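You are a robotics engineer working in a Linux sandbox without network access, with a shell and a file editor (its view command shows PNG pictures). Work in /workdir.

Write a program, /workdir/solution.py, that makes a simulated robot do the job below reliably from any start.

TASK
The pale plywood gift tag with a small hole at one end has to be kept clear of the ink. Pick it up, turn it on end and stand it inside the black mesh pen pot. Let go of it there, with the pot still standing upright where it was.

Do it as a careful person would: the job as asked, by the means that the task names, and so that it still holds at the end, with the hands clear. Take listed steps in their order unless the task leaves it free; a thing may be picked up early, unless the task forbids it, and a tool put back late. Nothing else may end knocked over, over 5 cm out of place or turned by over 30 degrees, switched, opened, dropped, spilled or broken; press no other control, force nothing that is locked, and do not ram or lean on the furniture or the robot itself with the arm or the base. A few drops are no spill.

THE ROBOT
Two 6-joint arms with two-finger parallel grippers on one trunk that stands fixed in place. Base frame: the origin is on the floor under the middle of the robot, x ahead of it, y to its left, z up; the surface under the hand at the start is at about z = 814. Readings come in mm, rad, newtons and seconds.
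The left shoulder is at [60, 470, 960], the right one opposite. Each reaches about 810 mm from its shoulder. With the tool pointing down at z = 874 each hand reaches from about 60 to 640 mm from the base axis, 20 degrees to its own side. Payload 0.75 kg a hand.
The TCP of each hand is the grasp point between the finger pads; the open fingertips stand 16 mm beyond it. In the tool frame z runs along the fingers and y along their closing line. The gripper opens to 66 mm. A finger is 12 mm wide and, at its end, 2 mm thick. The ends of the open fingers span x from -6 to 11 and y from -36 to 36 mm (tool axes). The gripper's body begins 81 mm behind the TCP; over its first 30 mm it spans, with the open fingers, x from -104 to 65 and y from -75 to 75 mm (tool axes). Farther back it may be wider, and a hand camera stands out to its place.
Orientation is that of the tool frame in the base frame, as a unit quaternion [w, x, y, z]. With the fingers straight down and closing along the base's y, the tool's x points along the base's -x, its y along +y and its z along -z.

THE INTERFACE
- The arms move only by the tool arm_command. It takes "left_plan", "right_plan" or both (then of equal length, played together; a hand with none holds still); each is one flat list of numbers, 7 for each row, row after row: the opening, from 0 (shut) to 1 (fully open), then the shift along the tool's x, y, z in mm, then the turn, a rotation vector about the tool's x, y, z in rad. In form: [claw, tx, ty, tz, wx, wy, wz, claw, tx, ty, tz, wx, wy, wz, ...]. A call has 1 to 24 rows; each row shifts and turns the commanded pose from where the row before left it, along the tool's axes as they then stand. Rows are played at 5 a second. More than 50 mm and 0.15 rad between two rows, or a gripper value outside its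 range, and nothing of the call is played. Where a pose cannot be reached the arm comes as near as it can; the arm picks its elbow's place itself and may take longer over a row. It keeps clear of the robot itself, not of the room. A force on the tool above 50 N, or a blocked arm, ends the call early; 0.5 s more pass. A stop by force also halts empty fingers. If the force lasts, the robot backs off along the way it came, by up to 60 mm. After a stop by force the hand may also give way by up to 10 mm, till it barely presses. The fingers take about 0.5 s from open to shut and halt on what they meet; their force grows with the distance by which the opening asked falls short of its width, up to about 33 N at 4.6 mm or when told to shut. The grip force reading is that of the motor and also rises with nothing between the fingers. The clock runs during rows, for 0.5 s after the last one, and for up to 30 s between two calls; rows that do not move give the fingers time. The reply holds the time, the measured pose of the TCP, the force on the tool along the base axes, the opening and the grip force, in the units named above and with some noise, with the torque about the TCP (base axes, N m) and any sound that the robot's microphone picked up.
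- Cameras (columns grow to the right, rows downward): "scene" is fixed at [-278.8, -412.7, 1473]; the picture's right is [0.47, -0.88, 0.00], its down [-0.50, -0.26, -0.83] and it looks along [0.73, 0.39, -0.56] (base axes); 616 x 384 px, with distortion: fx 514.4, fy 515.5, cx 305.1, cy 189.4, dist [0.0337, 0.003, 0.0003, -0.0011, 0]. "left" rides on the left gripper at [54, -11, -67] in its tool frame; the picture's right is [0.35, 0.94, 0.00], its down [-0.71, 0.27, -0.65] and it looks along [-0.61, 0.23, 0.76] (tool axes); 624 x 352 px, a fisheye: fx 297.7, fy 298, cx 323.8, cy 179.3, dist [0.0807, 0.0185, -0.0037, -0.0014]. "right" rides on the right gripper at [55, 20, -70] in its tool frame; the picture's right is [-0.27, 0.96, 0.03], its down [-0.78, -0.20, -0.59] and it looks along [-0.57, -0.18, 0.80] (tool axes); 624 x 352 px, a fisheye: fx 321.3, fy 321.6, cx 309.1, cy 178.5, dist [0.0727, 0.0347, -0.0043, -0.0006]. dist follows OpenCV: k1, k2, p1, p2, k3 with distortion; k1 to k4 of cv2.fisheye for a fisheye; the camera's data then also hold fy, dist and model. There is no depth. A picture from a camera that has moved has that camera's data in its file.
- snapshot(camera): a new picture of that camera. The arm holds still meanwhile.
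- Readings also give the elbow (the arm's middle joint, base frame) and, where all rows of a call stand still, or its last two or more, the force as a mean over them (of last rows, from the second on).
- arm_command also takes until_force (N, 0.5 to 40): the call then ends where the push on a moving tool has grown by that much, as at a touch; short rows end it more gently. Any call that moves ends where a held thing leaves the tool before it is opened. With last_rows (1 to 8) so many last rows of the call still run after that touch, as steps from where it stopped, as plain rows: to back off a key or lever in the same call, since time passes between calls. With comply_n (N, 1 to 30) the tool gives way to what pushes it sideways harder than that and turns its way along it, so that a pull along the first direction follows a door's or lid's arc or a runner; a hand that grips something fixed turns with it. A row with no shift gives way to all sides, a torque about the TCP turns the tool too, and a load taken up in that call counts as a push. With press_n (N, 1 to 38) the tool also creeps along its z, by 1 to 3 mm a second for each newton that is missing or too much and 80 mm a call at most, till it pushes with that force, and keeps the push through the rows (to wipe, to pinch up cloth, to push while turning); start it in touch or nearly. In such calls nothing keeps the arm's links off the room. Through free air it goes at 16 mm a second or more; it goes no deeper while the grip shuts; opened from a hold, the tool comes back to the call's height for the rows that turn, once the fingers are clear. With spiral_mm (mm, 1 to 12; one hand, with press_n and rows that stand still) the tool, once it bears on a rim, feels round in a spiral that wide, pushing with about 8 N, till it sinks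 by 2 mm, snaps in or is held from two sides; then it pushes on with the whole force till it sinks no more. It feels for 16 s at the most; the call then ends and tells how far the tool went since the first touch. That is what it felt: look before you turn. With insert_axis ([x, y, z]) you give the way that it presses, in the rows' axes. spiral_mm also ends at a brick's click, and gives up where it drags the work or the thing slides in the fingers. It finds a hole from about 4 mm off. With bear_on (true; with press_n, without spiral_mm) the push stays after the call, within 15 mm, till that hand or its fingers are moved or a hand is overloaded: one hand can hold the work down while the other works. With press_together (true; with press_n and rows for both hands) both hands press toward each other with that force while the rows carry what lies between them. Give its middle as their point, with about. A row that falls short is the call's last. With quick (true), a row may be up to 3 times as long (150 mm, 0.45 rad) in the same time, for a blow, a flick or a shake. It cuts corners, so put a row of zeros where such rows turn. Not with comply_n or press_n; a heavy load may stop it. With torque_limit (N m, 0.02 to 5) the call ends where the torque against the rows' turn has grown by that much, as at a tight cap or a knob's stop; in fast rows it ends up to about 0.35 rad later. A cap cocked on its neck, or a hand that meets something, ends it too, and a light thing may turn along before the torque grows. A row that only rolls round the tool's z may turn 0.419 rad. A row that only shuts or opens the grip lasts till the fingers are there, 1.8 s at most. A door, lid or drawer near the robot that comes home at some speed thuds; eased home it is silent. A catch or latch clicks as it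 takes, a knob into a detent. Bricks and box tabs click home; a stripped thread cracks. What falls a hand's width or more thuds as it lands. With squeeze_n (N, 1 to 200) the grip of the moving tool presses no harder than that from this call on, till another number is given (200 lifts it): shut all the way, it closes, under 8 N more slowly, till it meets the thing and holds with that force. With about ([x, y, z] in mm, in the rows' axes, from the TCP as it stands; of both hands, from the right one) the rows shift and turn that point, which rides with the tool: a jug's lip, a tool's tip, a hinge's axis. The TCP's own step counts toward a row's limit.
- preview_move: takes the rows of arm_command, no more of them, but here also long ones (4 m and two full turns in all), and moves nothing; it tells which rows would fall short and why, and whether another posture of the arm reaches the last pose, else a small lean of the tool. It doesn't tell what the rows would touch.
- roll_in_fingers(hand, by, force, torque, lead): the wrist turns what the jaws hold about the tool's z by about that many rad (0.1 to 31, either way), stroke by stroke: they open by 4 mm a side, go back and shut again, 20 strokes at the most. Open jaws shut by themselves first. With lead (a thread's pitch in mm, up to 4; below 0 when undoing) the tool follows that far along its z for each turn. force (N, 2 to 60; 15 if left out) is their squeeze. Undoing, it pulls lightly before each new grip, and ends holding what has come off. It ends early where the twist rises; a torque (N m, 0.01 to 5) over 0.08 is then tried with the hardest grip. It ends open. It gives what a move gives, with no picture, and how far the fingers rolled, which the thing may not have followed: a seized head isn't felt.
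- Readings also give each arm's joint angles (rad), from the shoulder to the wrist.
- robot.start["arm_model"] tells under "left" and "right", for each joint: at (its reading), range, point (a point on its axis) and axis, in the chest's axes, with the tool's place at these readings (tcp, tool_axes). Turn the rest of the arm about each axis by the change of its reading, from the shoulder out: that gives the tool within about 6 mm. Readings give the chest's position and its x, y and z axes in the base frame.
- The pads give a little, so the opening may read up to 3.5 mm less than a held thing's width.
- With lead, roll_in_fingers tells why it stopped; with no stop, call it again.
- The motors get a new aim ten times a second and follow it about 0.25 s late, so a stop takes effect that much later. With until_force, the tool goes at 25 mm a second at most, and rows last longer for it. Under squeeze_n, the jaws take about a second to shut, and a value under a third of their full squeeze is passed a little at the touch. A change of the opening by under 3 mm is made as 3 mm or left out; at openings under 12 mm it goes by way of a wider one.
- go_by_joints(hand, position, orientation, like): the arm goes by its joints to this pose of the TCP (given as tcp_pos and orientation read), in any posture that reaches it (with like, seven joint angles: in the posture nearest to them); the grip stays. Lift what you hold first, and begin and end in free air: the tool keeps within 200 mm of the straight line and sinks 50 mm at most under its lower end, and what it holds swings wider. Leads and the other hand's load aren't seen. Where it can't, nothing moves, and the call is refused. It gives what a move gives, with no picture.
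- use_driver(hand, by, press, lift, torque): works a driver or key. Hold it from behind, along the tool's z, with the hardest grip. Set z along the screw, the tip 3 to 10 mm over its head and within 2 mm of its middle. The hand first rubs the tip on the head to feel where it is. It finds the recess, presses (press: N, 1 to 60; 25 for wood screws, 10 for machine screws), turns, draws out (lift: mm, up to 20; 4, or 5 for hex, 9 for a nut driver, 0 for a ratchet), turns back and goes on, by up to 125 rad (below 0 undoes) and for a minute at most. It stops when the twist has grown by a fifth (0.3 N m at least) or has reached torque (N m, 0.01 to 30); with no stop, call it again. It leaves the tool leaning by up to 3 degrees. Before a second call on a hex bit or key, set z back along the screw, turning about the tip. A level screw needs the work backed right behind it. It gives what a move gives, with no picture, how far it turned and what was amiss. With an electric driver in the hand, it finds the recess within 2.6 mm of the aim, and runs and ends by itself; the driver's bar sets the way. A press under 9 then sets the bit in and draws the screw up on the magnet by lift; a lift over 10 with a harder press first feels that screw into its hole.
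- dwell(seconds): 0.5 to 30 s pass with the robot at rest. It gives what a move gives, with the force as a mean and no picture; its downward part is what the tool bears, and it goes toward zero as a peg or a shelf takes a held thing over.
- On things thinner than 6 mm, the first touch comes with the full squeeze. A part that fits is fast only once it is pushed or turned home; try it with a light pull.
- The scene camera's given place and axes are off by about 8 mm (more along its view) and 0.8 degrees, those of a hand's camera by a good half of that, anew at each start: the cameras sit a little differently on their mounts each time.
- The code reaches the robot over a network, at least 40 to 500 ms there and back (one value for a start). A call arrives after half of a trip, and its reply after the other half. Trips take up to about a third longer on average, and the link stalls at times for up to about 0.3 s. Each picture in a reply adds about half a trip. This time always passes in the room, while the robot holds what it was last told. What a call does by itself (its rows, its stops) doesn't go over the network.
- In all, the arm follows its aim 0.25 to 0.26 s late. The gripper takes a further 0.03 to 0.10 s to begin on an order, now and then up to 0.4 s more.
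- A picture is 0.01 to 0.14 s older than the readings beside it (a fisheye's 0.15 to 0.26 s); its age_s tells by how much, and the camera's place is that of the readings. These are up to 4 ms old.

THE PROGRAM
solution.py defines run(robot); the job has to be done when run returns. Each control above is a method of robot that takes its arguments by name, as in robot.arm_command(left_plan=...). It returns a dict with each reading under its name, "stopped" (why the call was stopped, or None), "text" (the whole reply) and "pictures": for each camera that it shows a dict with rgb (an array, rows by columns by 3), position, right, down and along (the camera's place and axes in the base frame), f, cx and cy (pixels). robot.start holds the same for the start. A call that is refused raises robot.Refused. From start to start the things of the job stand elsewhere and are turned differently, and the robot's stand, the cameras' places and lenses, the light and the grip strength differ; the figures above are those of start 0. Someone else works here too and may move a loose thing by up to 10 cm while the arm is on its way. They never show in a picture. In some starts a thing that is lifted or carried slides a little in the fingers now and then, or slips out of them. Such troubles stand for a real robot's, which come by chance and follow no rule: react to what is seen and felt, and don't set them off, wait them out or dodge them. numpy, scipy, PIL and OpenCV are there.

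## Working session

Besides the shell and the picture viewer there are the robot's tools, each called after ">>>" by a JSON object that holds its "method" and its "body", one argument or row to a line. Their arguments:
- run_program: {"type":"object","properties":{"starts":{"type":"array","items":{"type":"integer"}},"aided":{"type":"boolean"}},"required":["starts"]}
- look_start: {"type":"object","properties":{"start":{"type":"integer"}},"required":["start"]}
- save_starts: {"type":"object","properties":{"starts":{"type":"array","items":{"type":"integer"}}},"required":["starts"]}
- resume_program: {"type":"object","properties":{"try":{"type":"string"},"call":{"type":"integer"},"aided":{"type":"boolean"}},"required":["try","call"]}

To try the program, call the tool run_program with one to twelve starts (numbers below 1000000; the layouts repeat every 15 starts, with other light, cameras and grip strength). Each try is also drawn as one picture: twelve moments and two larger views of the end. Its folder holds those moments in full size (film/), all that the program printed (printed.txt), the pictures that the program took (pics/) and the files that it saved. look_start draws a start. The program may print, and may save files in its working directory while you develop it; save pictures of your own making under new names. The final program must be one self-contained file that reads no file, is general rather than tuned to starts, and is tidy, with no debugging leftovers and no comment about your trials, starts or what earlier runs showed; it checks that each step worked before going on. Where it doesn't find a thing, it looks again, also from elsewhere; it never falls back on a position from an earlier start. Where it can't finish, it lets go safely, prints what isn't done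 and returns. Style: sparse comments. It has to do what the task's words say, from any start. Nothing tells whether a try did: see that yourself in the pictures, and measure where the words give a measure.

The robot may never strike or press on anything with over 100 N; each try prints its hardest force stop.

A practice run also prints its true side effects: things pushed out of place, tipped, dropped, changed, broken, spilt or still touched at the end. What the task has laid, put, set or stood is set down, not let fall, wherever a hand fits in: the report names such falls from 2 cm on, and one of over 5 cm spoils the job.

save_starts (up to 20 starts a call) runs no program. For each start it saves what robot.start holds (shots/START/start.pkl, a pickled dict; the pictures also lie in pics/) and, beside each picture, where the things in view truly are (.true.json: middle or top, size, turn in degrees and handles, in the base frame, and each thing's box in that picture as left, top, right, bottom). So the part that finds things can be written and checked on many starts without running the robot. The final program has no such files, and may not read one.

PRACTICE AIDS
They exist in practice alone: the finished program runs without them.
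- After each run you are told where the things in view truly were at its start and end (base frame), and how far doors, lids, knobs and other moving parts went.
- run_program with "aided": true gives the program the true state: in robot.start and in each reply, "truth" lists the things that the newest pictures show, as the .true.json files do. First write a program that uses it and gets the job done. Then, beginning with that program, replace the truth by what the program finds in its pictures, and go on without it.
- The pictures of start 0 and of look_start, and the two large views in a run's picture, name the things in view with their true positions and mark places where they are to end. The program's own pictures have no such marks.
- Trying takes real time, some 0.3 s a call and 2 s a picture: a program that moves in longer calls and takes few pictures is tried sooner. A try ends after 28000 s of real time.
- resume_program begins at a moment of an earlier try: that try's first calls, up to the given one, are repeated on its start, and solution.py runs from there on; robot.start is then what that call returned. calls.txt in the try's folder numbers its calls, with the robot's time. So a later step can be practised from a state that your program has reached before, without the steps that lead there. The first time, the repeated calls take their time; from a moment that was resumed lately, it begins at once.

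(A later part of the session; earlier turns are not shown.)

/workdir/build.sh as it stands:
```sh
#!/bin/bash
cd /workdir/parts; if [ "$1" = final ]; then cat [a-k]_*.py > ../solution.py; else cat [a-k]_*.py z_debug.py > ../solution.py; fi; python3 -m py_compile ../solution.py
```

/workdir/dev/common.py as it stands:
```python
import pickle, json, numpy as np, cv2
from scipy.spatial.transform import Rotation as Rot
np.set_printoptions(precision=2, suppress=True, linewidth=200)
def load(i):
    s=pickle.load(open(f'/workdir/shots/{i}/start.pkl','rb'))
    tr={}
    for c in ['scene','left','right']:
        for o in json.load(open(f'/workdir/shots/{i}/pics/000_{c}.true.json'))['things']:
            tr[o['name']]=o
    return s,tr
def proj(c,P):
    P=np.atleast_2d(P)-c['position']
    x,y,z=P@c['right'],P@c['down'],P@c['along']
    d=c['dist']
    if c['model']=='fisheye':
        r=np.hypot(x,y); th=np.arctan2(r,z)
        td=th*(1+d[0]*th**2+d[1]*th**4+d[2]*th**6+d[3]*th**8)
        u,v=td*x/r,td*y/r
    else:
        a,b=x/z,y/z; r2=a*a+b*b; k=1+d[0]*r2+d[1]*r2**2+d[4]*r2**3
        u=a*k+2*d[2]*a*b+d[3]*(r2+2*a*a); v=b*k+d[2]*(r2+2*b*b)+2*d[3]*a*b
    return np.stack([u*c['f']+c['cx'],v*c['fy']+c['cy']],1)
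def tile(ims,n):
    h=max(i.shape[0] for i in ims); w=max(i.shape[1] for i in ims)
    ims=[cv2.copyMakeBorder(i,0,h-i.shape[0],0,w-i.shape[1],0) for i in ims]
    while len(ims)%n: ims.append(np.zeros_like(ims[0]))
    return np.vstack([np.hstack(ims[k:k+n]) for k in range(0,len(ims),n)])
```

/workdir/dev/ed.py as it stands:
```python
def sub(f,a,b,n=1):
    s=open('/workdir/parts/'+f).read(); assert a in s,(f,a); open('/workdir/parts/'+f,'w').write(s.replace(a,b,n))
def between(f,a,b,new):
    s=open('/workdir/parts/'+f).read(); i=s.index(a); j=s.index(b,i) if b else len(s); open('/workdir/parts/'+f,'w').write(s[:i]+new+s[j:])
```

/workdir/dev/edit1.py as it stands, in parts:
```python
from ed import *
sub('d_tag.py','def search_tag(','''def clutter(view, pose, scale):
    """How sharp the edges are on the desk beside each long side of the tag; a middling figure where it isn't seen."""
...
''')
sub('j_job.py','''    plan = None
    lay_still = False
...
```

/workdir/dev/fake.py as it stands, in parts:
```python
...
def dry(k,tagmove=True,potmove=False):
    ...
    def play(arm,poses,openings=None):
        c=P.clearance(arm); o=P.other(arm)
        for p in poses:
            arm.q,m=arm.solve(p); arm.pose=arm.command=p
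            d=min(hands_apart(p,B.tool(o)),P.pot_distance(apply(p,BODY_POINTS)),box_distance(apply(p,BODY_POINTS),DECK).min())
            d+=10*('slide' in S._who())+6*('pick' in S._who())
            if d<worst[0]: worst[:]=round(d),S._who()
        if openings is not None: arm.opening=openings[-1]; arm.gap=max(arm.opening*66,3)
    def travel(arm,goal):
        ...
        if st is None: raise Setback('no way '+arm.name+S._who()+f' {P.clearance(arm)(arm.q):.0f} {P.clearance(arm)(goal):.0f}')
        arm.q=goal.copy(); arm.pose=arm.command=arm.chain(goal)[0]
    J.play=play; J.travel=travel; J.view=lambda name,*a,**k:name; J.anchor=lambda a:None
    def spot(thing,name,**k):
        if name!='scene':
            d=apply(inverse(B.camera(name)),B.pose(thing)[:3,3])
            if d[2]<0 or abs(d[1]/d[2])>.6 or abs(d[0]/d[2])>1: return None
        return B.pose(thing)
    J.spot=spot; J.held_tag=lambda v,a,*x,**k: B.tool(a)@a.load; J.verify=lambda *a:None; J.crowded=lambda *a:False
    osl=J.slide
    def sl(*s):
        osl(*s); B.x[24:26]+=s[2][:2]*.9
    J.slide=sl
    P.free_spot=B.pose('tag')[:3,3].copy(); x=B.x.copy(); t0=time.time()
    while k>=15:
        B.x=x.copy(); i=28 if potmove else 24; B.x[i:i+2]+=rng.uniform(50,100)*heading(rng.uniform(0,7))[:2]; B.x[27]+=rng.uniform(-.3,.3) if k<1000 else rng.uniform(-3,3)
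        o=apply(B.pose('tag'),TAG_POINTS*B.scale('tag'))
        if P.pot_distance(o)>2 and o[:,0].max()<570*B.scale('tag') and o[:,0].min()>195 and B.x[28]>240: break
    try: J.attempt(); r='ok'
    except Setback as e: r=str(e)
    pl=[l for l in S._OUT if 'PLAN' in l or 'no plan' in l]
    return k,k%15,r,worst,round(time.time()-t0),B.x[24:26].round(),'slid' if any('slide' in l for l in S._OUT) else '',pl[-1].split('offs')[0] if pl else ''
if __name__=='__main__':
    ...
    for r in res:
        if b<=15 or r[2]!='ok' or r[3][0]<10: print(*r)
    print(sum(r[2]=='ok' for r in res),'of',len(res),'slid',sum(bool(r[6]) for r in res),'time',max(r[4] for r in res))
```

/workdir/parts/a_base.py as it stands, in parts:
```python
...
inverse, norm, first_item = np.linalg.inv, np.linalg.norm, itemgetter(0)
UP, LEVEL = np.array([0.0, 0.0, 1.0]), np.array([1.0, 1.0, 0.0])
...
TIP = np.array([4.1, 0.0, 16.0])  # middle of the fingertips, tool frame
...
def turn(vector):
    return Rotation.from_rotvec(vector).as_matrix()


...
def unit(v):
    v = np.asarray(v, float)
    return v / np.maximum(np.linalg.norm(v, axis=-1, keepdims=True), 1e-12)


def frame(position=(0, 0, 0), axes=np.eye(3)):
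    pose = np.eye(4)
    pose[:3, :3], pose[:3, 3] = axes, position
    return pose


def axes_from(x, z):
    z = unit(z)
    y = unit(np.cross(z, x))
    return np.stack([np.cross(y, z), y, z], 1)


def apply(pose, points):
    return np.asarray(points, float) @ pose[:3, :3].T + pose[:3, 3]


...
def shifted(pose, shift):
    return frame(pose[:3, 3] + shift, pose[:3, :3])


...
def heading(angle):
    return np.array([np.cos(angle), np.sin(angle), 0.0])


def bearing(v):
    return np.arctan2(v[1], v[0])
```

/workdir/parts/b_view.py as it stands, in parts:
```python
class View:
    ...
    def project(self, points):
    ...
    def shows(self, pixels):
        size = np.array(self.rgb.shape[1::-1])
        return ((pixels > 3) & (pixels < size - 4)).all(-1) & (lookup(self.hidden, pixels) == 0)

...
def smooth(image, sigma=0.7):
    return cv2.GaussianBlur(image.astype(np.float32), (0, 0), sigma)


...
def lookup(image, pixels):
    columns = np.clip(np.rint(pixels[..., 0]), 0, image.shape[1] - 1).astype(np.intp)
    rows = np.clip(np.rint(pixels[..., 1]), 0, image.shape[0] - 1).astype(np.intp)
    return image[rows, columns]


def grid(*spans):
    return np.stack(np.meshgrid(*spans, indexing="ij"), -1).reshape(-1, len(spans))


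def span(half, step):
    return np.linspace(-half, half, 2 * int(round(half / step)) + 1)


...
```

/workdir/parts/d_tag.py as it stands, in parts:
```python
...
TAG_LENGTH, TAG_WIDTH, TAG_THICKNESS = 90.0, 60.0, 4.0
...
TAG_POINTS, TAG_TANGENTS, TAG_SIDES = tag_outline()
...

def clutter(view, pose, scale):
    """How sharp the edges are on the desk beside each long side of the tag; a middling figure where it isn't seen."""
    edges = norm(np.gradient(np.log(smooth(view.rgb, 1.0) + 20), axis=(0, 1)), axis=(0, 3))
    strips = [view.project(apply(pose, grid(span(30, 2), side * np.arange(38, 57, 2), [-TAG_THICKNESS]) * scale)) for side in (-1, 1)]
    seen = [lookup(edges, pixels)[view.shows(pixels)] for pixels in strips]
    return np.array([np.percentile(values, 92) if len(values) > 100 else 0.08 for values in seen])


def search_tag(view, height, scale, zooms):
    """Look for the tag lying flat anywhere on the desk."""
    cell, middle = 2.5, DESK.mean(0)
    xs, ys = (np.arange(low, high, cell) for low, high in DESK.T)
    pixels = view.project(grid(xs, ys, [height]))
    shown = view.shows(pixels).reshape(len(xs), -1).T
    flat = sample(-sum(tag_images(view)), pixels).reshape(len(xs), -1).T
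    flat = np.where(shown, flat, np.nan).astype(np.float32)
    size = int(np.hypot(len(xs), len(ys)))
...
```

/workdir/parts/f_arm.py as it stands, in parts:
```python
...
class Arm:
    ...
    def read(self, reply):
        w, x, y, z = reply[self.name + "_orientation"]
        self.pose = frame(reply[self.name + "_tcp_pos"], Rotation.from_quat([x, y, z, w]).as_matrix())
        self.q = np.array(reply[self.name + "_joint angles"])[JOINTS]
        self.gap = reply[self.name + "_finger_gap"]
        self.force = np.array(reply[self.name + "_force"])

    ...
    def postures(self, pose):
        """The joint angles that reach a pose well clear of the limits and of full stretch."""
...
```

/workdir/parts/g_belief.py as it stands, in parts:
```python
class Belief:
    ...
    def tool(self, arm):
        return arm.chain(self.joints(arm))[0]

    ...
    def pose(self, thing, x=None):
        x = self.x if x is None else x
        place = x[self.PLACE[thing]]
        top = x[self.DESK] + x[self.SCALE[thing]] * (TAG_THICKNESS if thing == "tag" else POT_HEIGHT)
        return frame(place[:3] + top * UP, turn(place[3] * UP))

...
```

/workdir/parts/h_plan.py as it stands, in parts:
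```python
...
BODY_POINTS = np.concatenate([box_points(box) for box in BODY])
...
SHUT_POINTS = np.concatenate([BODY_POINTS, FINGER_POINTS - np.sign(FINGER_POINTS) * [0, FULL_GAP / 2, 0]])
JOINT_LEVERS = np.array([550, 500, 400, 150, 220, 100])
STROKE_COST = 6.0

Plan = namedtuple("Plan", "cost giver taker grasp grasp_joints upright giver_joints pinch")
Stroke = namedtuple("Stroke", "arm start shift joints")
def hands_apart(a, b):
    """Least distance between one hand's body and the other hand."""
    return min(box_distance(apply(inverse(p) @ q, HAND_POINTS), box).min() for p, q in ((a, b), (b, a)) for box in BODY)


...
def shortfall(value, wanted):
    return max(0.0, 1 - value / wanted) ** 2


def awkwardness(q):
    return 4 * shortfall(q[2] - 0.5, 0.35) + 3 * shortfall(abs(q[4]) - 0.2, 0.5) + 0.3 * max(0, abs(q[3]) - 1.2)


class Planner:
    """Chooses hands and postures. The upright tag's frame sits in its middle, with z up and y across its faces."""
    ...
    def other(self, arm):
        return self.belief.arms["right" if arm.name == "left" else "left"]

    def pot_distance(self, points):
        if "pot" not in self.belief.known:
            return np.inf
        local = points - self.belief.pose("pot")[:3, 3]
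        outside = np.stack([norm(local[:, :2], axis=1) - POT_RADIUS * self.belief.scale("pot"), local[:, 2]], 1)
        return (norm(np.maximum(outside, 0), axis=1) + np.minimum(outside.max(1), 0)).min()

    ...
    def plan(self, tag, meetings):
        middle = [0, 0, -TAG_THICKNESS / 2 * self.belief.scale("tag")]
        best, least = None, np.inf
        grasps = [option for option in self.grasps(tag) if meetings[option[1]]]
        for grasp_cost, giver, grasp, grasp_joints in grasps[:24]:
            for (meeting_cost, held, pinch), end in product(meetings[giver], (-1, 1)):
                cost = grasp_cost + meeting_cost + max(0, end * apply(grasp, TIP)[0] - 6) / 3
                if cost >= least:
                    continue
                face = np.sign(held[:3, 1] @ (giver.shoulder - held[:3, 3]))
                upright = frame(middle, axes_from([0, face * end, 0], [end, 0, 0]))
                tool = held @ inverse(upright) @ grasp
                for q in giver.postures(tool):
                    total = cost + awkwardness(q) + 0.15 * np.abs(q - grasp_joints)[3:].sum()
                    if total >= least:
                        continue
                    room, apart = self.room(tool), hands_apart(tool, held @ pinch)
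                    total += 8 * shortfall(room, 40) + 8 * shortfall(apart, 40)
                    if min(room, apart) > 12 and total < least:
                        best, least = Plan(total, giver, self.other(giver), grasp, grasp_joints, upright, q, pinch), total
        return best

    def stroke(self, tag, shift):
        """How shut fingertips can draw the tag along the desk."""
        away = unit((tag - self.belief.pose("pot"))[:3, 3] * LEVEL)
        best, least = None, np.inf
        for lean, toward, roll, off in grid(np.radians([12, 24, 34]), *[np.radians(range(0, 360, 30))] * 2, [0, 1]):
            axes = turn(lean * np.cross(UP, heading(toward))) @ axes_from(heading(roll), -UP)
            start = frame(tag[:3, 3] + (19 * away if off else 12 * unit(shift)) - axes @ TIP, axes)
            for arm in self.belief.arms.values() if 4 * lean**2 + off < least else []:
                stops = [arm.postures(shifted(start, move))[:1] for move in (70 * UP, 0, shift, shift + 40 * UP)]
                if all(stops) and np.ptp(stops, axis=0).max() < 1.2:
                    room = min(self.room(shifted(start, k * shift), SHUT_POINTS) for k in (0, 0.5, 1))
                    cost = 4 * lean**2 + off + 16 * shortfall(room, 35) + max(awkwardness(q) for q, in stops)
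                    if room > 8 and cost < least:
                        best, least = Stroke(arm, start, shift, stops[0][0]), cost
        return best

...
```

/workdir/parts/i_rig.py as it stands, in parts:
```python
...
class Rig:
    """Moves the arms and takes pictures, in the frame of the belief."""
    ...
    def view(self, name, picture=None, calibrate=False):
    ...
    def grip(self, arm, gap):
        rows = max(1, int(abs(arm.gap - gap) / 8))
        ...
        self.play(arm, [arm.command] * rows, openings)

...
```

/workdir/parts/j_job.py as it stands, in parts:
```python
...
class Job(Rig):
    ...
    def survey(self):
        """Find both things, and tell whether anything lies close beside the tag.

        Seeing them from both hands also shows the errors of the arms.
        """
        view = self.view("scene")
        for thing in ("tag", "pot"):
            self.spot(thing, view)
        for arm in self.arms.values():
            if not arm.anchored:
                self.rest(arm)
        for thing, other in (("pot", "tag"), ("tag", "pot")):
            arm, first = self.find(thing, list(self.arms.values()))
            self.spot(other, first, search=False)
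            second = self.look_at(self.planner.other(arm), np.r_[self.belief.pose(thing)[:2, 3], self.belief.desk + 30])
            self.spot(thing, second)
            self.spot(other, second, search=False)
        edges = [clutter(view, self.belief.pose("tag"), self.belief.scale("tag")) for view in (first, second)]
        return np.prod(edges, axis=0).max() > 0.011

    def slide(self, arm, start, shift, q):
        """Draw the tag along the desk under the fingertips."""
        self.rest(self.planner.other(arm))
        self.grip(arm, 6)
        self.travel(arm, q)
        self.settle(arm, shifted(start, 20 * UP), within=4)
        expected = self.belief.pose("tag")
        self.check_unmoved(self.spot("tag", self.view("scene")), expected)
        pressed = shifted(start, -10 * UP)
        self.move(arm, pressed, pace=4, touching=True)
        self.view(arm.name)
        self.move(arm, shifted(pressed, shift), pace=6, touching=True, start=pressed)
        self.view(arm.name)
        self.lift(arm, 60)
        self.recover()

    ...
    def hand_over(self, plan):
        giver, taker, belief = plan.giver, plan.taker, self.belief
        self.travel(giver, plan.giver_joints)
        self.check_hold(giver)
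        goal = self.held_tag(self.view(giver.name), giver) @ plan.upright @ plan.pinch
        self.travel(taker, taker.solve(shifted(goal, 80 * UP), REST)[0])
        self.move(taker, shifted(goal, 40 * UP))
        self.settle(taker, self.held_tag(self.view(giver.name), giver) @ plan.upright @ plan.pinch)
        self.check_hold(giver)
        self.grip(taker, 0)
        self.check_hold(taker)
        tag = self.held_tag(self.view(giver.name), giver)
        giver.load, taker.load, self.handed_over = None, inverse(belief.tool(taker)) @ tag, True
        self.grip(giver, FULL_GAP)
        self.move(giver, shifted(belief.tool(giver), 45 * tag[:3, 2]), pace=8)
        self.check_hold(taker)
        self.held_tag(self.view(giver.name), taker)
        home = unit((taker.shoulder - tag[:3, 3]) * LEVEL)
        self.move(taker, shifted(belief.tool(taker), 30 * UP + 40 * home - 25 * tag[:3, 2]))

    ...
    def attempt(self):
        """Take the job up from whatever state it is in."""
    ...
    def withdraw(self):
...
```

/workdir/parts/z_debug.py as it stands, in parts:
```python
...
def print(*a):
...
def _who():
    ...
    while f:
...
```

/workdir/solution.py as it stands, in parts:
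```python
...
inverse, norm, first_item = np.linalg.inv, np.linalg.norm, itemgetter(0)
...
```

>>> {"method": "run_program", "body": {
  "starts": [3,7,10],
  "aided": true
}}

```text
start 3: the program ran to its end; ended at 226 s after 102 calls; force stops 0; side effects: none; picture: runs/017_start3/film.png
truly, at the start (base frame, mm): plywood gift tag middle [330.0, 117.0, 710.0], turned -176.0 degrees; pen pot middle [386.0, -14.0, 753.0], turned -101.0 degrees; wooden heart stamp middle [380.0, 256.0, 719.0], turned -65.0 degrees
truly, at the end (base frame, mm): plywood gift tag middle [389.0, -10.0, 753.0], turned -35.0 degrees; pen pot middle [386.0, -14.0, 753.0], turned -101.0 degrees; stamp cleaner spray trigger middle [503.0, -617.0, 874.0], turned to -0.0 degrees (shut 0.0, open 20.0); wooden heart stamp middle [380.0, 256.0, 719.0], turned -65.0 degrees; stamp scrub pad middle [468.0, -471.0, 715.0], turned -53.0 degrees; long acrylic block middle [504.0, -310.0, 719.0], turned -57.0 degrees
truly, parts that move: stamp cleaner spray trigger turns from 0 (shut) to 20 (open) degrees: -0 at the start, -0 to -0 on the way, -0 at the end; poppy stamp case lid turns from 0 (shut) to 184 (open) degrees: -0 at the start, -0 to -0 on the way, -0 at the end; plate of the stamping platform turns from 0 (shut) to 108 (open) degrees: -0.2 at the start, -0.2 to -0.2 on the way, -0.2 at the end
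The tag stands in the pen pot.

start 7: the program ran to its end; ended at 330 s after 129 calls; force stops 0; side effects: none; picture: runs/017_start7/film.png
truly, at the start (base frame, mm): plywood gift tag middle [382.0, 143.0, 733.0], turned 138.0 degrees; pen pot middle [323.0, -37.0, 778.0], turned 132.0 degrees; wooden heart stamp middle [386.0, 273.0, 742.0], turned -109.0 degrees
truly, at the end (base frame, mm): plywood gift tag middle [325.0, -38.0, 778.0], turned -32.0 degrees; pen pot middle [323.0, -37.0, 778.0], turned 132.0 degrees; stamp cleaner spray trigger middle [458.0, -581.0, 903.0], turned to -0.0 degrees (shut 0.0, open 20.0); stamp cleaner spray middle [476.0, -604.0, 839.0], turned -53.0 degrees; wooden heart stamp middle [386.0, 273.0, 742.0], turned -109.0 degrees; long acrylic block middle [519.0, -307.0, 743.0], turned -48.0 degrees; poppy field cling stamp middle [519.0, -308.0, 733.0], turned 132.0 degrees; stamp scrub pad middle [529.0, -477.0, 739.0], turned -101.0 degrees
truly, parts that move: stamp cleaner spray trigger turns from 0 (shut) to 20 (open) degrees: -0 at the start, -0 to -0 on the way, -0 at the end; poppy stamp case lid turns from 0 (shut) to 184 (open) degrees: -0 at the start, -0 to -0 on the way, -0 at the end; plate of the stamping platform turns from 0 (shut) to 108 (open) degrees: -0.2 at the start, -0.2 to -0.2 on the way, -0.2 at the end
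Setback: stopped in row 6 (left hand): the held thing left the tool; the commanded pose is now the measured one
The tag stands in the pen pot.

start 10: the program ran to its end; ended at 245 s after 101 calls; force stops 0; side effects: none; picture: runs/017_start10/film.png
truly, at the start (base frame, mm): plywood gift tag middle [350.0, -20.0, 734.0], turned -150.0 degrees; pen pot middle [298.0, -135.0, 780.0], turned -46.0 degrees; wooden heart stamp middle [389.0, 127.0, 743.0], turned -150.0 degrees; grid paper middle [690.0, -4.0, 735.0], its own corners [[577.0, 219.0, 735.0], [533.0, -198.0, 735.0], [803.0, -227.0, 735.0], [848.0, 190.0, 735.0]], 100% lying open; white card strip middle [706.0, -8.0, 737.0], its own corners [[687.0, 63.0, 738.0], [669.0, -72.0, 737.0], [725.0, -79.0, 737.0], [742.0, 56.0, 738.0]], 100% lying open
truly, at the end (base frame, mm): plywood gift tag middle [301.0, -134.0, 780.0], turned -35.0 degrees; pen pot middle [298.0, -135.0, 780.0], turned -46.0 degrees; stamp cleaner spray trigger middle [513.0, -691.0, 907.0], turned to -0.0 degrees (shut 0.0, open 20.0); long acrylic block middle [544.0, -384.0, 744.0], turned -101.0 degrees; poppy field cling stamp middle [544.0, -384.0, 734.0], turned 79.0 degrees; stamp scrub pad middle [488.0, -553.0, 740.0], turned -110.0 degrees
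truly, parts that move: stamp cleaner spray trigger turns from 0 (shut) to 20 (open) degrees: -0 at the start, -0 to -0 on the way, -0 at the end; poppy stamp case lid turns from 0 (shut) to 184 (open) degrees: -0 at the start, -0 to -0 on the way, -0 at the end; plate of the stamping platform turns from 0 (shut) to 108 (open) degrees: -0.2 at the start, -0.2 to -0.2 on the way, -0.2 at the end
The tag stands in the pen pot.
```

```bash
cd /workdir; for s in 3 7 10; do echo == $s; grep -h "FORCED\|TRUE\|PALE\|tag scene\|held left\|held right\|STOP" runs/017_start$s/dbg.txt | cut -c1-130; done; grep -h -B4 -A3 STOP runs/017_start7/dbg.txt | cut -c1-170; cd dev; python3 sheet.py 0.7 17:3 6,7,-1 17:7 6,7,-1 17:10 7,-1
```

```text
== 3
[0] c1 spot tag scene [320.2 102.6 709.7] sc 0.913 err [ -9.8 -14.4  -2.3] tilt 0 yaw -176.0
FORCED ('left', array([60.,  0.,  0.]), array([-0.2, -0.1, -1. ]))
[5] TRUE pot [386.0, -14.0, 753.0] 0 tag [-56. 131. -43.] tilt 0 z [708.0, 712.0]
[5] c19 spot tag scene [325.5 117.2 712.1] sc 0.931 err [-4.5  0.2  0.1] tilt 0 yaw -176.0
[6] TRUE pot [386.0, -14.0, 753.0] 0 tag [-56. 131. -43.] tilt 0 z [708.0, 712.0]
[7] TRUE pot [386.0, -14.0, 753.0] 0 tag [-55. 131. -43.] tilt 0 z [708.0, 712.0]
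[8] c27 spot tag scene [331.2 112.9 702.9] sc 0.929 err [ 0.2 -4.1 -9.1] tilt 0 yaw -176.0
FORCED ('left', array([60.,  0.,  0.]), array([-0.2, -0.1, -1. ]))
[13] TRUE pot [386.0, -14.0, 753.0] 0 tag [-55. 131. -43.] tilt 0 z [708.0, 712.0]
[13] c42 spot tag scene [326.2 117.7 712.5] sc 0.928 err [-4.8  0.7  0.5] tilt 0 yaw -176.0
[14] TRUE pot [386.0, -14.0, 753.0] 0 tag [-55. 131. -43.] tilt 0 z [708.0, 712.0]
[15] TRUE pot [386.0, -14.0, 753.0] 0 tag [-54. 131. -43.] tilt 0 z [708.0, 712.0]
[16] c50 spot tag scene [330.3 115.1 707. ] sc 0.928 err [-1.7 -1.9 -5. ] tilt 0 yaw -176.0
[25] c74 held left r12 d [ 1.7  0.6 -2.1 -0.3 -0.2 -0.1] err [-0.9  1.6  0.1] tilt 89 yaw 30.0
[26] c78 held left r12 d [ 0.  -0.2  0.1 -0.3 -0.1 -0. ] err [-0.8  1.3  0.2] tilt 89 yaw 30.0
[27] c81 held left r12 d [ 0.1  0.1  0.  -1.5 -0.7 -1.2] err [0.2 1.5 0.3] tilt 91 yaw 26.0
[28] c84 held left r12 d [-0.3 -0.1  0.4  0.3  0.4  1. ] err [-0.   1.4  0.6] tilt 91 yaw 27.0
[29] TRUE pot [386.0, -14.0, 753.0] 0 tag [  1.  -3. 118.] tilt 90 z [830.0, 913.0]
[29] c91 held left r12 d [-2.2 -1.8  0.2 -1.2 -0.8 -4. ] err [-3.   1.   0.3] tilt 90 yaw 2.0
[30] TRUE pot [386.0, -14.0, 753.0] 0 tag [ 1. -1. 95.] tilt 90 z [807.0, 890.0]
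[30] c93 held left r12 d [ 0.3 -0.2  0.7 -0.4  0.2  0.2] err [-2.9  0.3 -0. ] tilt 90 yaw -6.0
[31] TRUE pot [386.0, -14.0, 753.0] 0 tag [3. 4. 0.] tilt 91 z [712.0, 795.0]
PALE 0.97
== 7
[0] c1 spot tag scene [369.9 139.4 729.8] sc 0.951 err [-12.1  -3.6  -5.2] tilt 0 yaw 138.0
FORCED ('left', array([60.,  0.,  0.]), array([-0.2,  0. , -1. ]))
[5] TRUE pot [323.0, -37.0, 778.0] 0 tag [ -1. 243. -45.] tilt 0 z [732.0, 735.0]
[5] c19 spot tag scene none
[6] TRUE pot [323.0, -37.0, 778.0] 0 tag [ -1. 243. -45.] tilt 0 z [732.0, 735.0]
[7] TRUE pot [323.0, -37.0, 778.0] 0 tag [ -1. 243. -45.] tilt 0 z [732.0, 735.0]
[8] c27 spot tag scene none
FORCED ('left', array([ 58. , -62.9,   0. ]), array([-0.2,  0. , -1. ]))
[13] TRUE pot [323.0, -37.0, 778.0] 0 tag [ -1. 243. -45.] tilt 0 z [732.0, 735.0]
[13] c42 spot tag scene none
[14] TRUE pot [323.0, -37.0, 778.0] 0 tag [ -1. 243. -45.] tilt 0 z [732.0, 735.0]
[15] TRUE pot [323.0, -37.0, 778.0] 0 tag [  0. 243. -45.] tilt 0 z [732.0, 735.0]
[16] c50 spot tag scene [317.8 203.2 734.1] sc 0.949 err [-5.2 -2.8 -0.9] tilt 0 yaw 137.0
  STOP 73 attempt/hand_over stopped in row 6 (left hand): the held thing left the tool; the commanded pose is now the measured one
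[25] c77 spot tag scene [368.1 154.9 736.5] sc 0.951 err [-0.9 -3.1  1.5] tilt 0 yaw 127.0
[34] c102 held left r12 d [ 1.1  0.9 -1.9 -0.1 -0.2 -0.1] err [ 1.7 -2.9 -0.7] tilt 90 yaw 41.0
[35] c105 held left r12 d [ 0.1 -0.2  0.  -0.4 -0.2  0.4] err [ 1.3 -2.6 -0.8] tilt 90 yaw 42.0
[36] c108 held left r12 d [ 0.3 -0.2  0.   0.1  0.2 -0.1] err [ 1.7 -1.8 -0.8] tilt 90 yaw 41.0
[37] c111 held left r12 d [-0.6 -0.5  0.7 -0.1 -0.2 -0.2] err [ 1.1 -3.  -0.1] tilt 90 yaw 40.0
[38] TRUE pot [323.0, -37.0, 778.0] 0 tag [ -1.   1. 123.] tilt 90 z [858.0, 945.0]
[38] c118 held left r12 d [-3.2  0.9  0.4  0.5 -0.7 -0. ] err [-1.1 -1.5 -0.6] tilt 90 yaw 44.0
[39] TRUE pot [323.0, -37.0, 778.0] 0 tag [ 0. -1. 96.] tilt 90 z [831.0, 917.0]
[39] c120 held left r12 d [ 0.6 -1.   0.1 -1.1 -0.3  0. ] err [-1.  -1.8 -0.5] tilt 90 yaw -68.0
[40] TRUE pot [323.0, -37.0, 778.0] 0 tag [ 2. -1.  0.] tilt 90 z [735.0, 821.0]
PALE 0.89
== 10
[0] c1 spot tag scene [333.9 -15.1 739.1] sc 0.971 err [-16.1   4.9   3.1] tilt 0 yaw -150.0
FORCED ('left', array([60.,  0.,  0.]), array([-0. , -0.2, -1. ]))
[5] TRUE pot [298.0, -135.0, 780.0] 0 tag [ 50. 166. -46.] tilt 0 z [732.0, 736.0]
[5] c19 spot tag scene none
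[6] TRUE pot [298.0, -135.0, 780.0] 0 tag [ 50. 166. -46.] tilt 0 z [732.0, 736.0]
[7] TRUE pot [298.0, -135.0, 780.0] 0 tag [ 50. 166. -46.] tilt 0 z [732.0, 736.0]
[8] c27 spot tag scene [342.3  31.6 740. ] sc 0.965 err [-5.7  0.6  4. ] tilt 0 yaw -147.0
FORCED ('left', array([  1.7, -49.6,   0. ]), array([-0.1, -0.2, -1. ]))
[13] TRUE pot [298.0, -135.0, 780.0] 0 tag [ 50. 166. -46.] tilt 0 z [732.0, 736.0]
[13] c41 spot tag scene none
[14] TRUE pot [298.0, -135.0, 780.0] 0 tag [ 53. 162. -46.] tilt 0 z [732.0, 736.0]
[15] TRUE pot [298.0, -135.0, 780.0] 0 tag [ 56. 117. -46.] tilt 0 z [732.0, 736.0]
[16] c49 spot tag scene [348.  -18.5 738.4] sc 0.969 err [-5.  -0.5  2.4] tilt 0 yaw -146.0
[25] c72 held left r12 d [ 0.7 -0.1 -1.7 -0.3 -0.6 -0.1] err [-0.6 -1.9 -0.7] tilt 90 yaw -142.0
[26] c75 held left r12 d [ 0.   0.   0.   0.2  0.1 -0.4] err [-0.6 -1.9 -0.7] tilt 90 yaw -142.0
[27] c79 held left r12 d [ 0.1 -0.  -0.   0.7  0.3 -0.4] err [-0.9 -1.2 -0.7] tilt 90 yaw -140.0
[28] c82 held left r12 d [ 0.3 -1.7  1.  -1.1 -0.4 -0.7] err [-0.4 -3.   0.4] tilt 91 yaw -148.0
[29] TRUE pot [298.0, -135.0, 780.0] 0 tag [ -4.  -1. 117.] tilt 90 z [854.0, 941.0]
[29] c90 held left r12 d [-1.  -2.1 -4.2  3.7  4.2 -0.1] err [-1.3 -2.1 -0.4] tilt 90 yaw 162.0
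[30] TRUE pot [298.0, -135.0, 780.0] 0 tag [ -4.   0. 100.] tilt 90 z [836.0, 925.0]
[30] c92 held left r12 d [-1.   1.3  1.6 -0.3  0.5  0. ] err [-2.2 -0.6  0.7] tilt 90 yaw 59.0
[31] TRUE pot [298.0, -135.0, 780.0] 0 tag [3. 1. 0.] tilt 89 z [736.0, 824.0]
PALE 1.00
   move c69 left attempt/pick miss [-0.3  1.2  6.1  0.2 -0.4 -0.4] F [-8.1 10.4 23.7] gap 65.7 held [ -2.  10.  -4.   6. -12.  -1.]
[24] c70 spot tag left [322.5 202.9 735.9] sc 0.951 err [-0.5 -3.1  0.9] tilt 0 yaw 137.0 tips [  0.5 -33.6  -2.8] [ 1.  32.1 -3.4]
grip c71 left to 0.0: 56.0 force 32.2
   move c72 left attempt/pick miss [-1.6  0.8  4.  -0.2  0.  -0.2] F [ -1.4   0.5 -11.1] gap 56.0 held [ -2. -22.  -3.   2.  -1.  -1.]
  STOP 73 attempt/hand_over stopped in row 6 (left hand): the held thing left the tool; the commanded pose is now the measured one
Setback: stopped in row 6 (left hand): the held thing left the tool; the commanded pose is now the measured one
grip c74 left to 10.0: 10.0 force 0.0
   move c75 left attempt/recover miss [ 1.1 -0.1  7.7 -0.7 -0.5  0.6] F [  0.6   0.4 -10.9] gap 10.0 held [ -1. -12.  -4.  12.  -2. -17.]
```

View /workdir/pics/sheet.png

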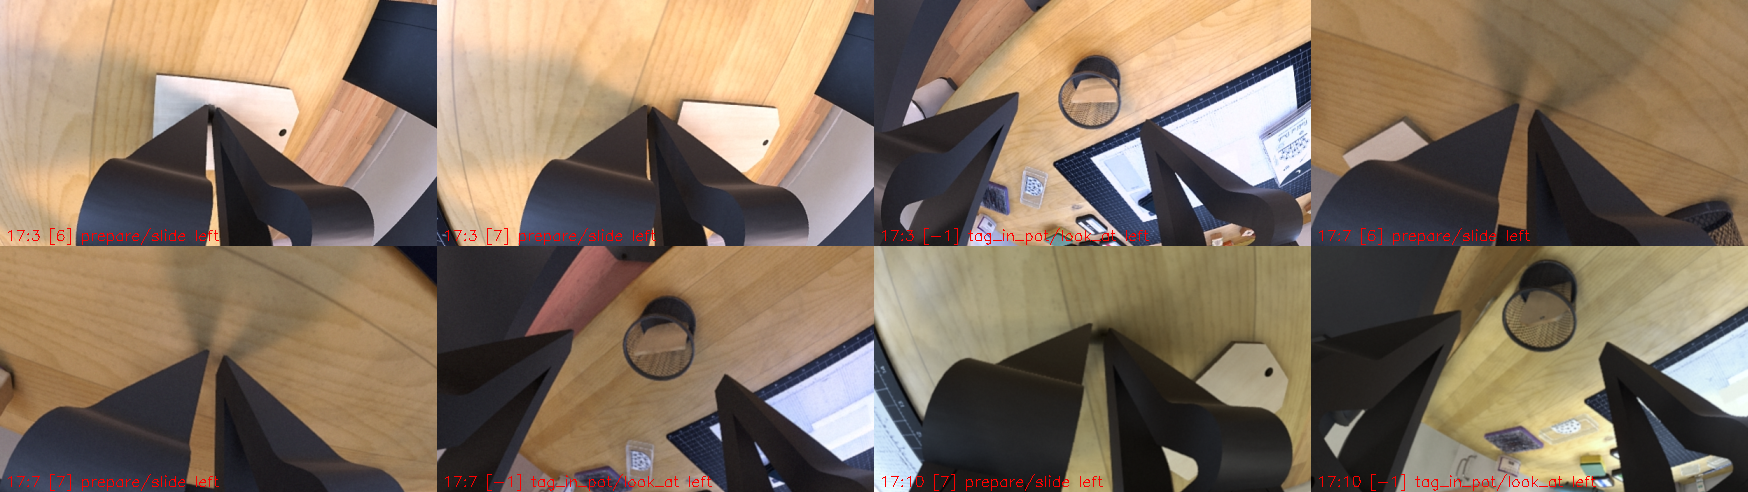

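```bash
cd /workdir/dev; cat > edit2.py <<'E'
from ed import *
between('d_tag.py','def clutter(','def search_tag(','''def clutter(view, pose, scale):
    """How sharp the edges are on the desk toward the tag's +x, +y, -x and -y; a middling figure where it isn't seen."""
    edges = norm(np.gradient(np.log(smooth(view.rgb, 1.0) + 20), axis=(0, 1)), axis=(0, 3))
    figures = []
    for side, extent in enumerate([TAG_LENGTH, TAG_WIDTH] * 2):
        strip = grid(extent / 2 + np.arange(8, 27, 2), span(30, 2), [-TAG_THICKNESS]) @ turn(side * np.pi / 2 * UP).T
        pixels = view.project(apply(pose, strip * scale))
        seen = lookup(edges, pixels)[view.shows(pixels)]
        figures.append(np.percentile(seen, 92) if len(seen) > 100 else 0.08)
    return figures


''')
between('h_plan.py','    def stroke(self',None,'''    def stroke(self, tip, shift):
        """How shut fingertips can be set on the desk at this point and pushed along it."""
        best, least = None, np.inf
        for lean, toward, roll in grid(np.radians([0, 12, 24, 34]), *[np.radians(range(0, 360, 30))] * 2):
            axes = turn(lean * np.cross(UP, heading(toward))) @ axes_from(heading(roll), -UP)
            start, overhang = frame(tip - axes @ TIP, axes), -axes[:, 2] @ unit(shift)
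            for arm in self.belief.arms.values() if 4 * lean**2 < least and overhang < 0.22 else []:
                stops = [arm.postures(shifted(start, move))[:1] for move in (70 * UP, 0, shift, shift + 40 * UP)]
                if all(stops) and np.ptp(stops, axis=0).max() < 1.2:
                    room = min(self.room(shifted(start, k * shift), SHUT_POINTS) for k in np.linspace(0, 1, 4))
                    cost = 4 * lean**2 + 16 * shortfall(room, 35) + max(awkwardness(q) for q, in stops)
                    if room > 8 and cost < least:
                        best, least = Stroke(arm, start, shift, stops[0][0]), cost
        return best

    def choose(self, crowded):
        """A plan for the tag as it lies, and a stroke if it had better be pushed elsewhere first."""
        tag, scale = self.belief.pose("tag"), self.belief.scale("tag")
        meetings = {arm: self.meetings(self.other(arm)) for arm in self.belief.arms.values()}
        plan, back = self.plan(tag, meetings), (self.free_spot - tag[:3, 3]) * LEVEL
        cost = plan.cost + 20 * (crowded[1::2].any() and norm(back) > 40) if plan else np.inf
        if cost < STROKE_COST + 3:
            return plan, None
        outline, options = apply(tag, TAG_POINTS * scale), []
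        for side, slant, length in product(np.flatnonzero(~crowded), (0, -0.35, 0.35), (35, 60, 85)):
            way = -heading(bearing(tag[:3, 0]) + side * np.pi / 2 + slant)
            astray = norm(length * way - back)
            passing = min(self.pot_distance(outline + k * way) for k in np.linspace(5, length, 8))
            if astray < max(45, norm(back)) and passing > min(self.pot_distance(outline) - 1, 10):
                later = self.plan(shifted(tag, length * way), meetings)
                total = STROKE_COST + (later.cost if later else 100) + astray / 25 + 2 * abs(slant)
                behind = (TAG_WIDTH if side % 2 else TAG_LENGTH) / 2 * scale / np.cos(slant) + 14
                options.append((total, np.r_[tag[:2, 3], self.belief.desk] - behind * way, (length + 12) * way))
        strokes = (self.stroke(tip, shift) for total, tip, shift in sorted(options, key=first_item) if total < cost)
        return plan, next(filter(None, strokes), None)


''')
sub('j_job.py','np.prod(edges, axis=0).max() > 0.011','np.prod(edges, axis=0) > 0.011')
sub('j_job.py','tell whether anything lies close beside the tag.','tell on which sides of the tag something lies close.')
sub('j_job.py','"""Draw the tag along the desk under the fingertips."""','"""Push the tag along the desk by its edge."""')
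sub('j_job.py','self.grip(arm, 6)','self.grip(arm, 3)')
sub('j_job.py','shifted(start, -10 * UP)','shifted(start, -6 * UP)')
E
python3 edit2.py; cd ..; ./build.sh; cd dev; python3 - <<'E'
s=open('fake.py').read()
s=s.replace("J.verify=lambda *a:None; J.crowded=lambda *a:False","S.pale_share=lambda *a:1; S.clutter=lambda *a:[0]*4")
s=s.replace("arm.gap=max(arm.opening*66,3)","arm.gap=max(arm.opening*66,60*B.scale('tag') if 'pick' in S._who() else 3)")
s=s.replace("B.x[24:26]+=s[2][:2]*.9","B.x[24:26]+=(s[2]-12*unit(s[2]))[:2]")
s=s.replace("try: J.attempt(); r='ok'","try: J.attempt(); J.withdraw(); r='ok' if not any('withdrawn' in l for l in S._OUT) else 'withdraw'")
s=s.replace("pl[-1].split('offs')[0] if pl else ''","pl[-1].split('offs')[0] if pl else '',[l[:8] for l in pl]")
s=s.replace("or r[3][0]<10:","or r[3][0]<10 or len(r[-1])>2 or int(r[-1][-1].split()[1])>13:")
s+="    print('no first plan',sum(r[-1][:1]==['no plan'] for r in res))\n"
open('fake.py','w').write(s)
E
export OMP_NUM_THREADS=1; time python3 fake.py 0 165 | tail -40
```

```text
28 13 ok [35, 'attempt/hand_over'] 7 [416.  34.] slid PLAN 2 left lean 6 along 0 room 42 end 1 tilt 24 at [ 56. -72. 154.] pinch 0 crowd (array([False, False, False, False]),)  ['no plan', 'no plan', 'PLAN 2 l']
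66 6 ok [2, 'attempt/hand_over'] 6 [469. -29.] slid PLAN 7 right lean 12 along 0 room 27 end 1 tilt 12 at [ 50.  14. 154.] pinch 30 crowd (array([False, False, False, False]),)  ['no plan', 'PLAN 7 r']
141 6 ok [2, 'attempt/hand_over'] 7 [473. -41.] slid PLAN 8 right lean 12 along 0 room 22 end 1 tilt 12 at [ 46.  25. 154.] pinch 30 crowd (array([False, False, False, False]),)  ['no plan', 'PLAN 8 r']
143 8 the tag can't be reached where it lies [99, ''] 5 [476.  62.]  no plan ['no plan']
158 8 the tag can't be reached where it lies [99, ''] 5 [494.  72.]  no plan ['no plan']
159 9 ok [39, 'attempt/insert'] 4 [554.  61.]  PLAN 19 left lean -30 along -18 room 11 end 1 tilt 48 at [-17. -99. 234.] pinch 0 crowd (array([False, False, False, False]),)  ['PLAN 19 ']
163 of 165 slid 24 time 25
no first plan 10
real	3m58.589s
user	7m49.967s
sys	0m0.614s
```

```bash
cd /workdir/dev; cat > t5.py <<'E'
import fake
from fake import *
old=Planner.stroke
def stroke(self,tip,shift):
    r=old(self,tip,shift); print('stroke',tip.round(),shift.round(),r and r.arm.name); return r
Planner.stroke=stroke
oc=Planner.choose
def ch(P,c):
    B=P.belief; print('tag',B.x[24:26].round(),np.degrees(B.x[27]).round(),'pot',B.x[28:30],'free',P.free_spot,'gap',P.pot_distance(apply(B.pose('tag'),TAG_POINTS*B.scale('tag'))))
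    return oc(P,c)
Planner.choose=ch
om=Rig.move
def mv(J,arm,goal,*a,**k):
    om(J,arm,goal,*a,**k); B=J.belief; P=J.planner; p=B.tool(arm)
    if 'hand_over' in S._who(): print(arm.name,p[:3,3].round(),round(hands_apart(p,B.tool(P.other(arm)))),round(P.pot_distance(apply(p,BODY_POINTS))))
Rig.move=mv
for k in sys.argv[1:]: print(dry(int(k)))
E
OMP_NUM_THREADS=1 python3 t5.py 66 143 158
```

```text
tag [ 446. -111.] 74.0 pot [ 348. -126.] free [433.  -16.  720.8] gap 23.7864491190279
stroke [ 431. -166.  717.] [26. 93. -0.] right
tag [469. -29.] 74.0 pot [ 348. -126.] free [433.  -16.  720.8] gap 66.81523206043946
left [519. -16. 957.] 55 179
left [519. -16. 917.] 46 144
right [489. -68. 876.] 64 2
left [504.  35. 947.] 119 188
(66, 6, 'ok', [2, 'attempt/hand_over'], 6, array([469., -29.]), 'slid', 'PLAN 7 right lean 12 along 0 room 27 end 1 tilt 12 at [ 50.  14. 154.] pinch 30 crowd (array([False, False, False, False]),) ', ['no plan', 'PLAN 7 r'])
tag [476.  62.] -35.0 pot [419.  -1.] free [456.  142.  728.8] gap 17.184611941392383
stroke [465.  19. 725.] [25. 94. -0.] None
stroke [452.  27. 725.] [41. 59. -0.] None
stroke [465.  19. 725.] [18. 70. -0.] None
stroke [452.  27. 725.] [55. 80. -0.] None
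stroke [510.  13. 725.] [-56.  79.  -0.] None
stroke [522.  29. 725.] [-80.  55.  -0.] None
stroke [510.  13. 725.] [-41.  59.  -0.] None
stroke [522.  29. 725.] [-59.  41.  -0.] None
stroke [465.  19. 725.] [12. 45. -0.] None
stroke [452.  27. 725.] [27. 39. -0.] None
stroke [522.  29. 725.] [-39.  27.  -0.] None
stroke [510.  13. 725.] [-27.  38.  -0.] None
stroke [440.  36. 725.] [38. 27. -0.] None
(143, 8, "the tag can't be reached where it lies", [99, ''], 5, array([476.,  62.]), '', 'no plan', ['no plan'])
tag [494.  72.] -31.0 pot [419.  -1.] free [456.  142.  728.8] gap 34.187645700370844
stroke [531.  25. 725.] [-61.  76.  -0.] None
stroke [485.  28. 725.] [14. 71. -0.] None
stroke [472.  35. 725.] [37. 62. -0.] None
stroke [485.  28. 725.] [19. 95. -0.] None
stroke [472.  35. 725.] [24. 40. -0.] None
stroke [542.  42. 725.] [-83.  50.  -0.] None
stroke [485.  28. 725.] [ 9. 46. -0.] None
stroke [531.  25. 725.] [-45.  56.  -0.] None
stroke [552.  60. 725.] [-95.  19.  -0.] None
stroke [542.  42. 725.] [-62.  37.  -0.] None
stroke [552.  60. 725.] [-71.  14.  -0.] None
stroke [542.  42. 725.] [-40.  24.  -0.] None
stroke [531.  25. 725.] [-29.  37.  -0.] None
stroke [552.  60. 725.] [-46.   9.  -0.] None
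(158, 8, "the tag can't be reached where it lies", [99, ''], 4, array([494.,  72.]), '', 'no plan', ['no plan'])
```

```bash
cd /workdir/dev; cat > edit3.py <<'E'
from ed import *
sub('h_plan.py',' and overhang < 0.22 else',' else')
sub('h_plan.py','cost = 4 * lean**2 + 16','cost = 4 * lean**2 + 8 * max(overhang, 0) ** 2 + 16')
sub('h_plan.py','[0, 12, 24, 34]','[0, 12, 24, 34, 42]')
sub('h_plan.py','''                    room, apart = self.room(tool), hands_apart(tool, held @ pinch)
''','''                    drawn_back = held @ inverse(upright) @ shifted(grasp, DRAW_BACK * UP)
                    room, apart = min(self.room(tool), self.room(drawn_back, leeway=25)), hands_apart(tool, held @ pinch)
''')
sub('h_plan.py','STROKE_COST = 6.0\n','STROKE_COST = 6.0\nDRAW_BACK = 45.0  # how far the first hand backs away from the tag it has passed on\n')
sub('j_job.py','45 * tag[:3, 2]','DRAW_BACK * tag[:3, 2]')
E
python3 edit3.py; cd ..; ./build.sh; cd dev; OMP_NUM_THREADS=1 python3 t5.py 66 143 158 159 | grep -v None; cd ..;  cat >> solution.py <<'E'

_oc=Planner.choose
def _force(P,crowded):
    _S['k']=_S.get('k',0)+1
    pl,st=_oc(P,crowded)
    if _S['k']<=2:
        tag=P.belief.pose('tag'); sc=P.belief.scale('tag')
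        back=(P.free_spot-tag[:3,3])*LEVEL
        want=back if norm(back)>25 else np.array([0.,45,0])
        side=min(range(4),key=lambda s: heading(bearing(tag[:3,0])+s*np.pi/2)@want)
        way=-heading(bearing(tag[:3,0])+side*np.pi/2)
        st=P.stroke(np.r_[tag[:2,3],P.belief.desk]-((30 if side%2 else 45)*sc+14)*way,(way@want+12)*way)
        print('FORCED',st and (st.arm.name,st.shift,st.start[:3,2],st.start[:3,0]),crowded)
    return pl,st
Planner.choose=_force
def _stop(*a): raise RuntimeError
Job.pick=_stop
E
```

```text
tag [ 446. -111.] 74.0 pot [ 348. -126.] free [433.  -16.  720.8] gap 23.7864491190279
stroke [ 431. -166.  717.] [26. 93. -0.] right
tag [469. -29.] 74.0 pot [ 348. -126.] free [433.  -16.  720.8] gap 66.81523206043946
left [511. -14. 956.] 52 149
left [511. -14. 916.] 46 118
right [505. -75. 875.] 64 46
left [489.  39. 946.] 120 160
(66, 6, 'ok', [24, 'attempt/insert'], 8, array([469., -29.]), 'slid', 'PLAN 8 right lean 12 along 0 room 27 end 1 tilt 24 at [ 50.  14. 154.] pinch 30 crowd (array([False, False, False, False]),) ', ['no plan', 'PLAN 8 r'])
tag [476.  62.] -35.0 pot [419.  -1.] free [456.  142.  728.8] gap 17.184611941392383
(143, 8, "the tag can't be reached where it lies", [99, ''], 8, array([476.,  62.]), '', 'no plan', ['no plan'])
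tag [494.  72.] -31.0 pot [419.  -1.] free [456.  142.  728.8] gap 34.187645700370844
stroke [485.  28. 725.] [14. 71. -0.] left
tag [505. 131.] -31.0 pot [419.  -1.] free [456.  142.  728.8] gap 90.5535394666843
right [477.  71. 958.] 42 131
right [477.  71. 918.] 34 91
left [457. 130. 886.] 79 122
right [467.  19. 948.] 124 121
(158, 8, 'ok', [20, 'prepare/slide'], 4, array([505., 131.]), 'slid', 'PLAN 5 left lean 6 along 0 room 42 end 1 tilt 36 at [-13. -49. 155.] pinch 10 crowd (array([False, False, False, False]),) ', ['no plan', 'PLAN 5 l'])
tag [554.  61.] -96.0 pot [ 392. -103.] free [503.   22.  807.2] gap 141.51318882887938
stroke [600.  72. 803.] [-94. -24.  -0.] left
tag [472.  40.] -96.0 pot [ 392. -103.] free [503.   22.  807.2] gap 72.53860197094744
right [ 523.  -52. 1036.] 63 137
right [523. -52. 996.] 48 97
left [497.   7. 962.] 90 76
right [ 510.  -97. 1026.] 131 127
(159, 9, 'ok', [30, 'attempt/pick'], 5, array([472.,  40.]), 'slid', 'PLAN 3 left lean 12 along 0 room 34 end 1 tilt 36 at [ 66. -78. 154.] pinch 0 crowd (array([False, False, False, False]),) ', ['PLAN 19 ', 'PLAN 3 l'])
```

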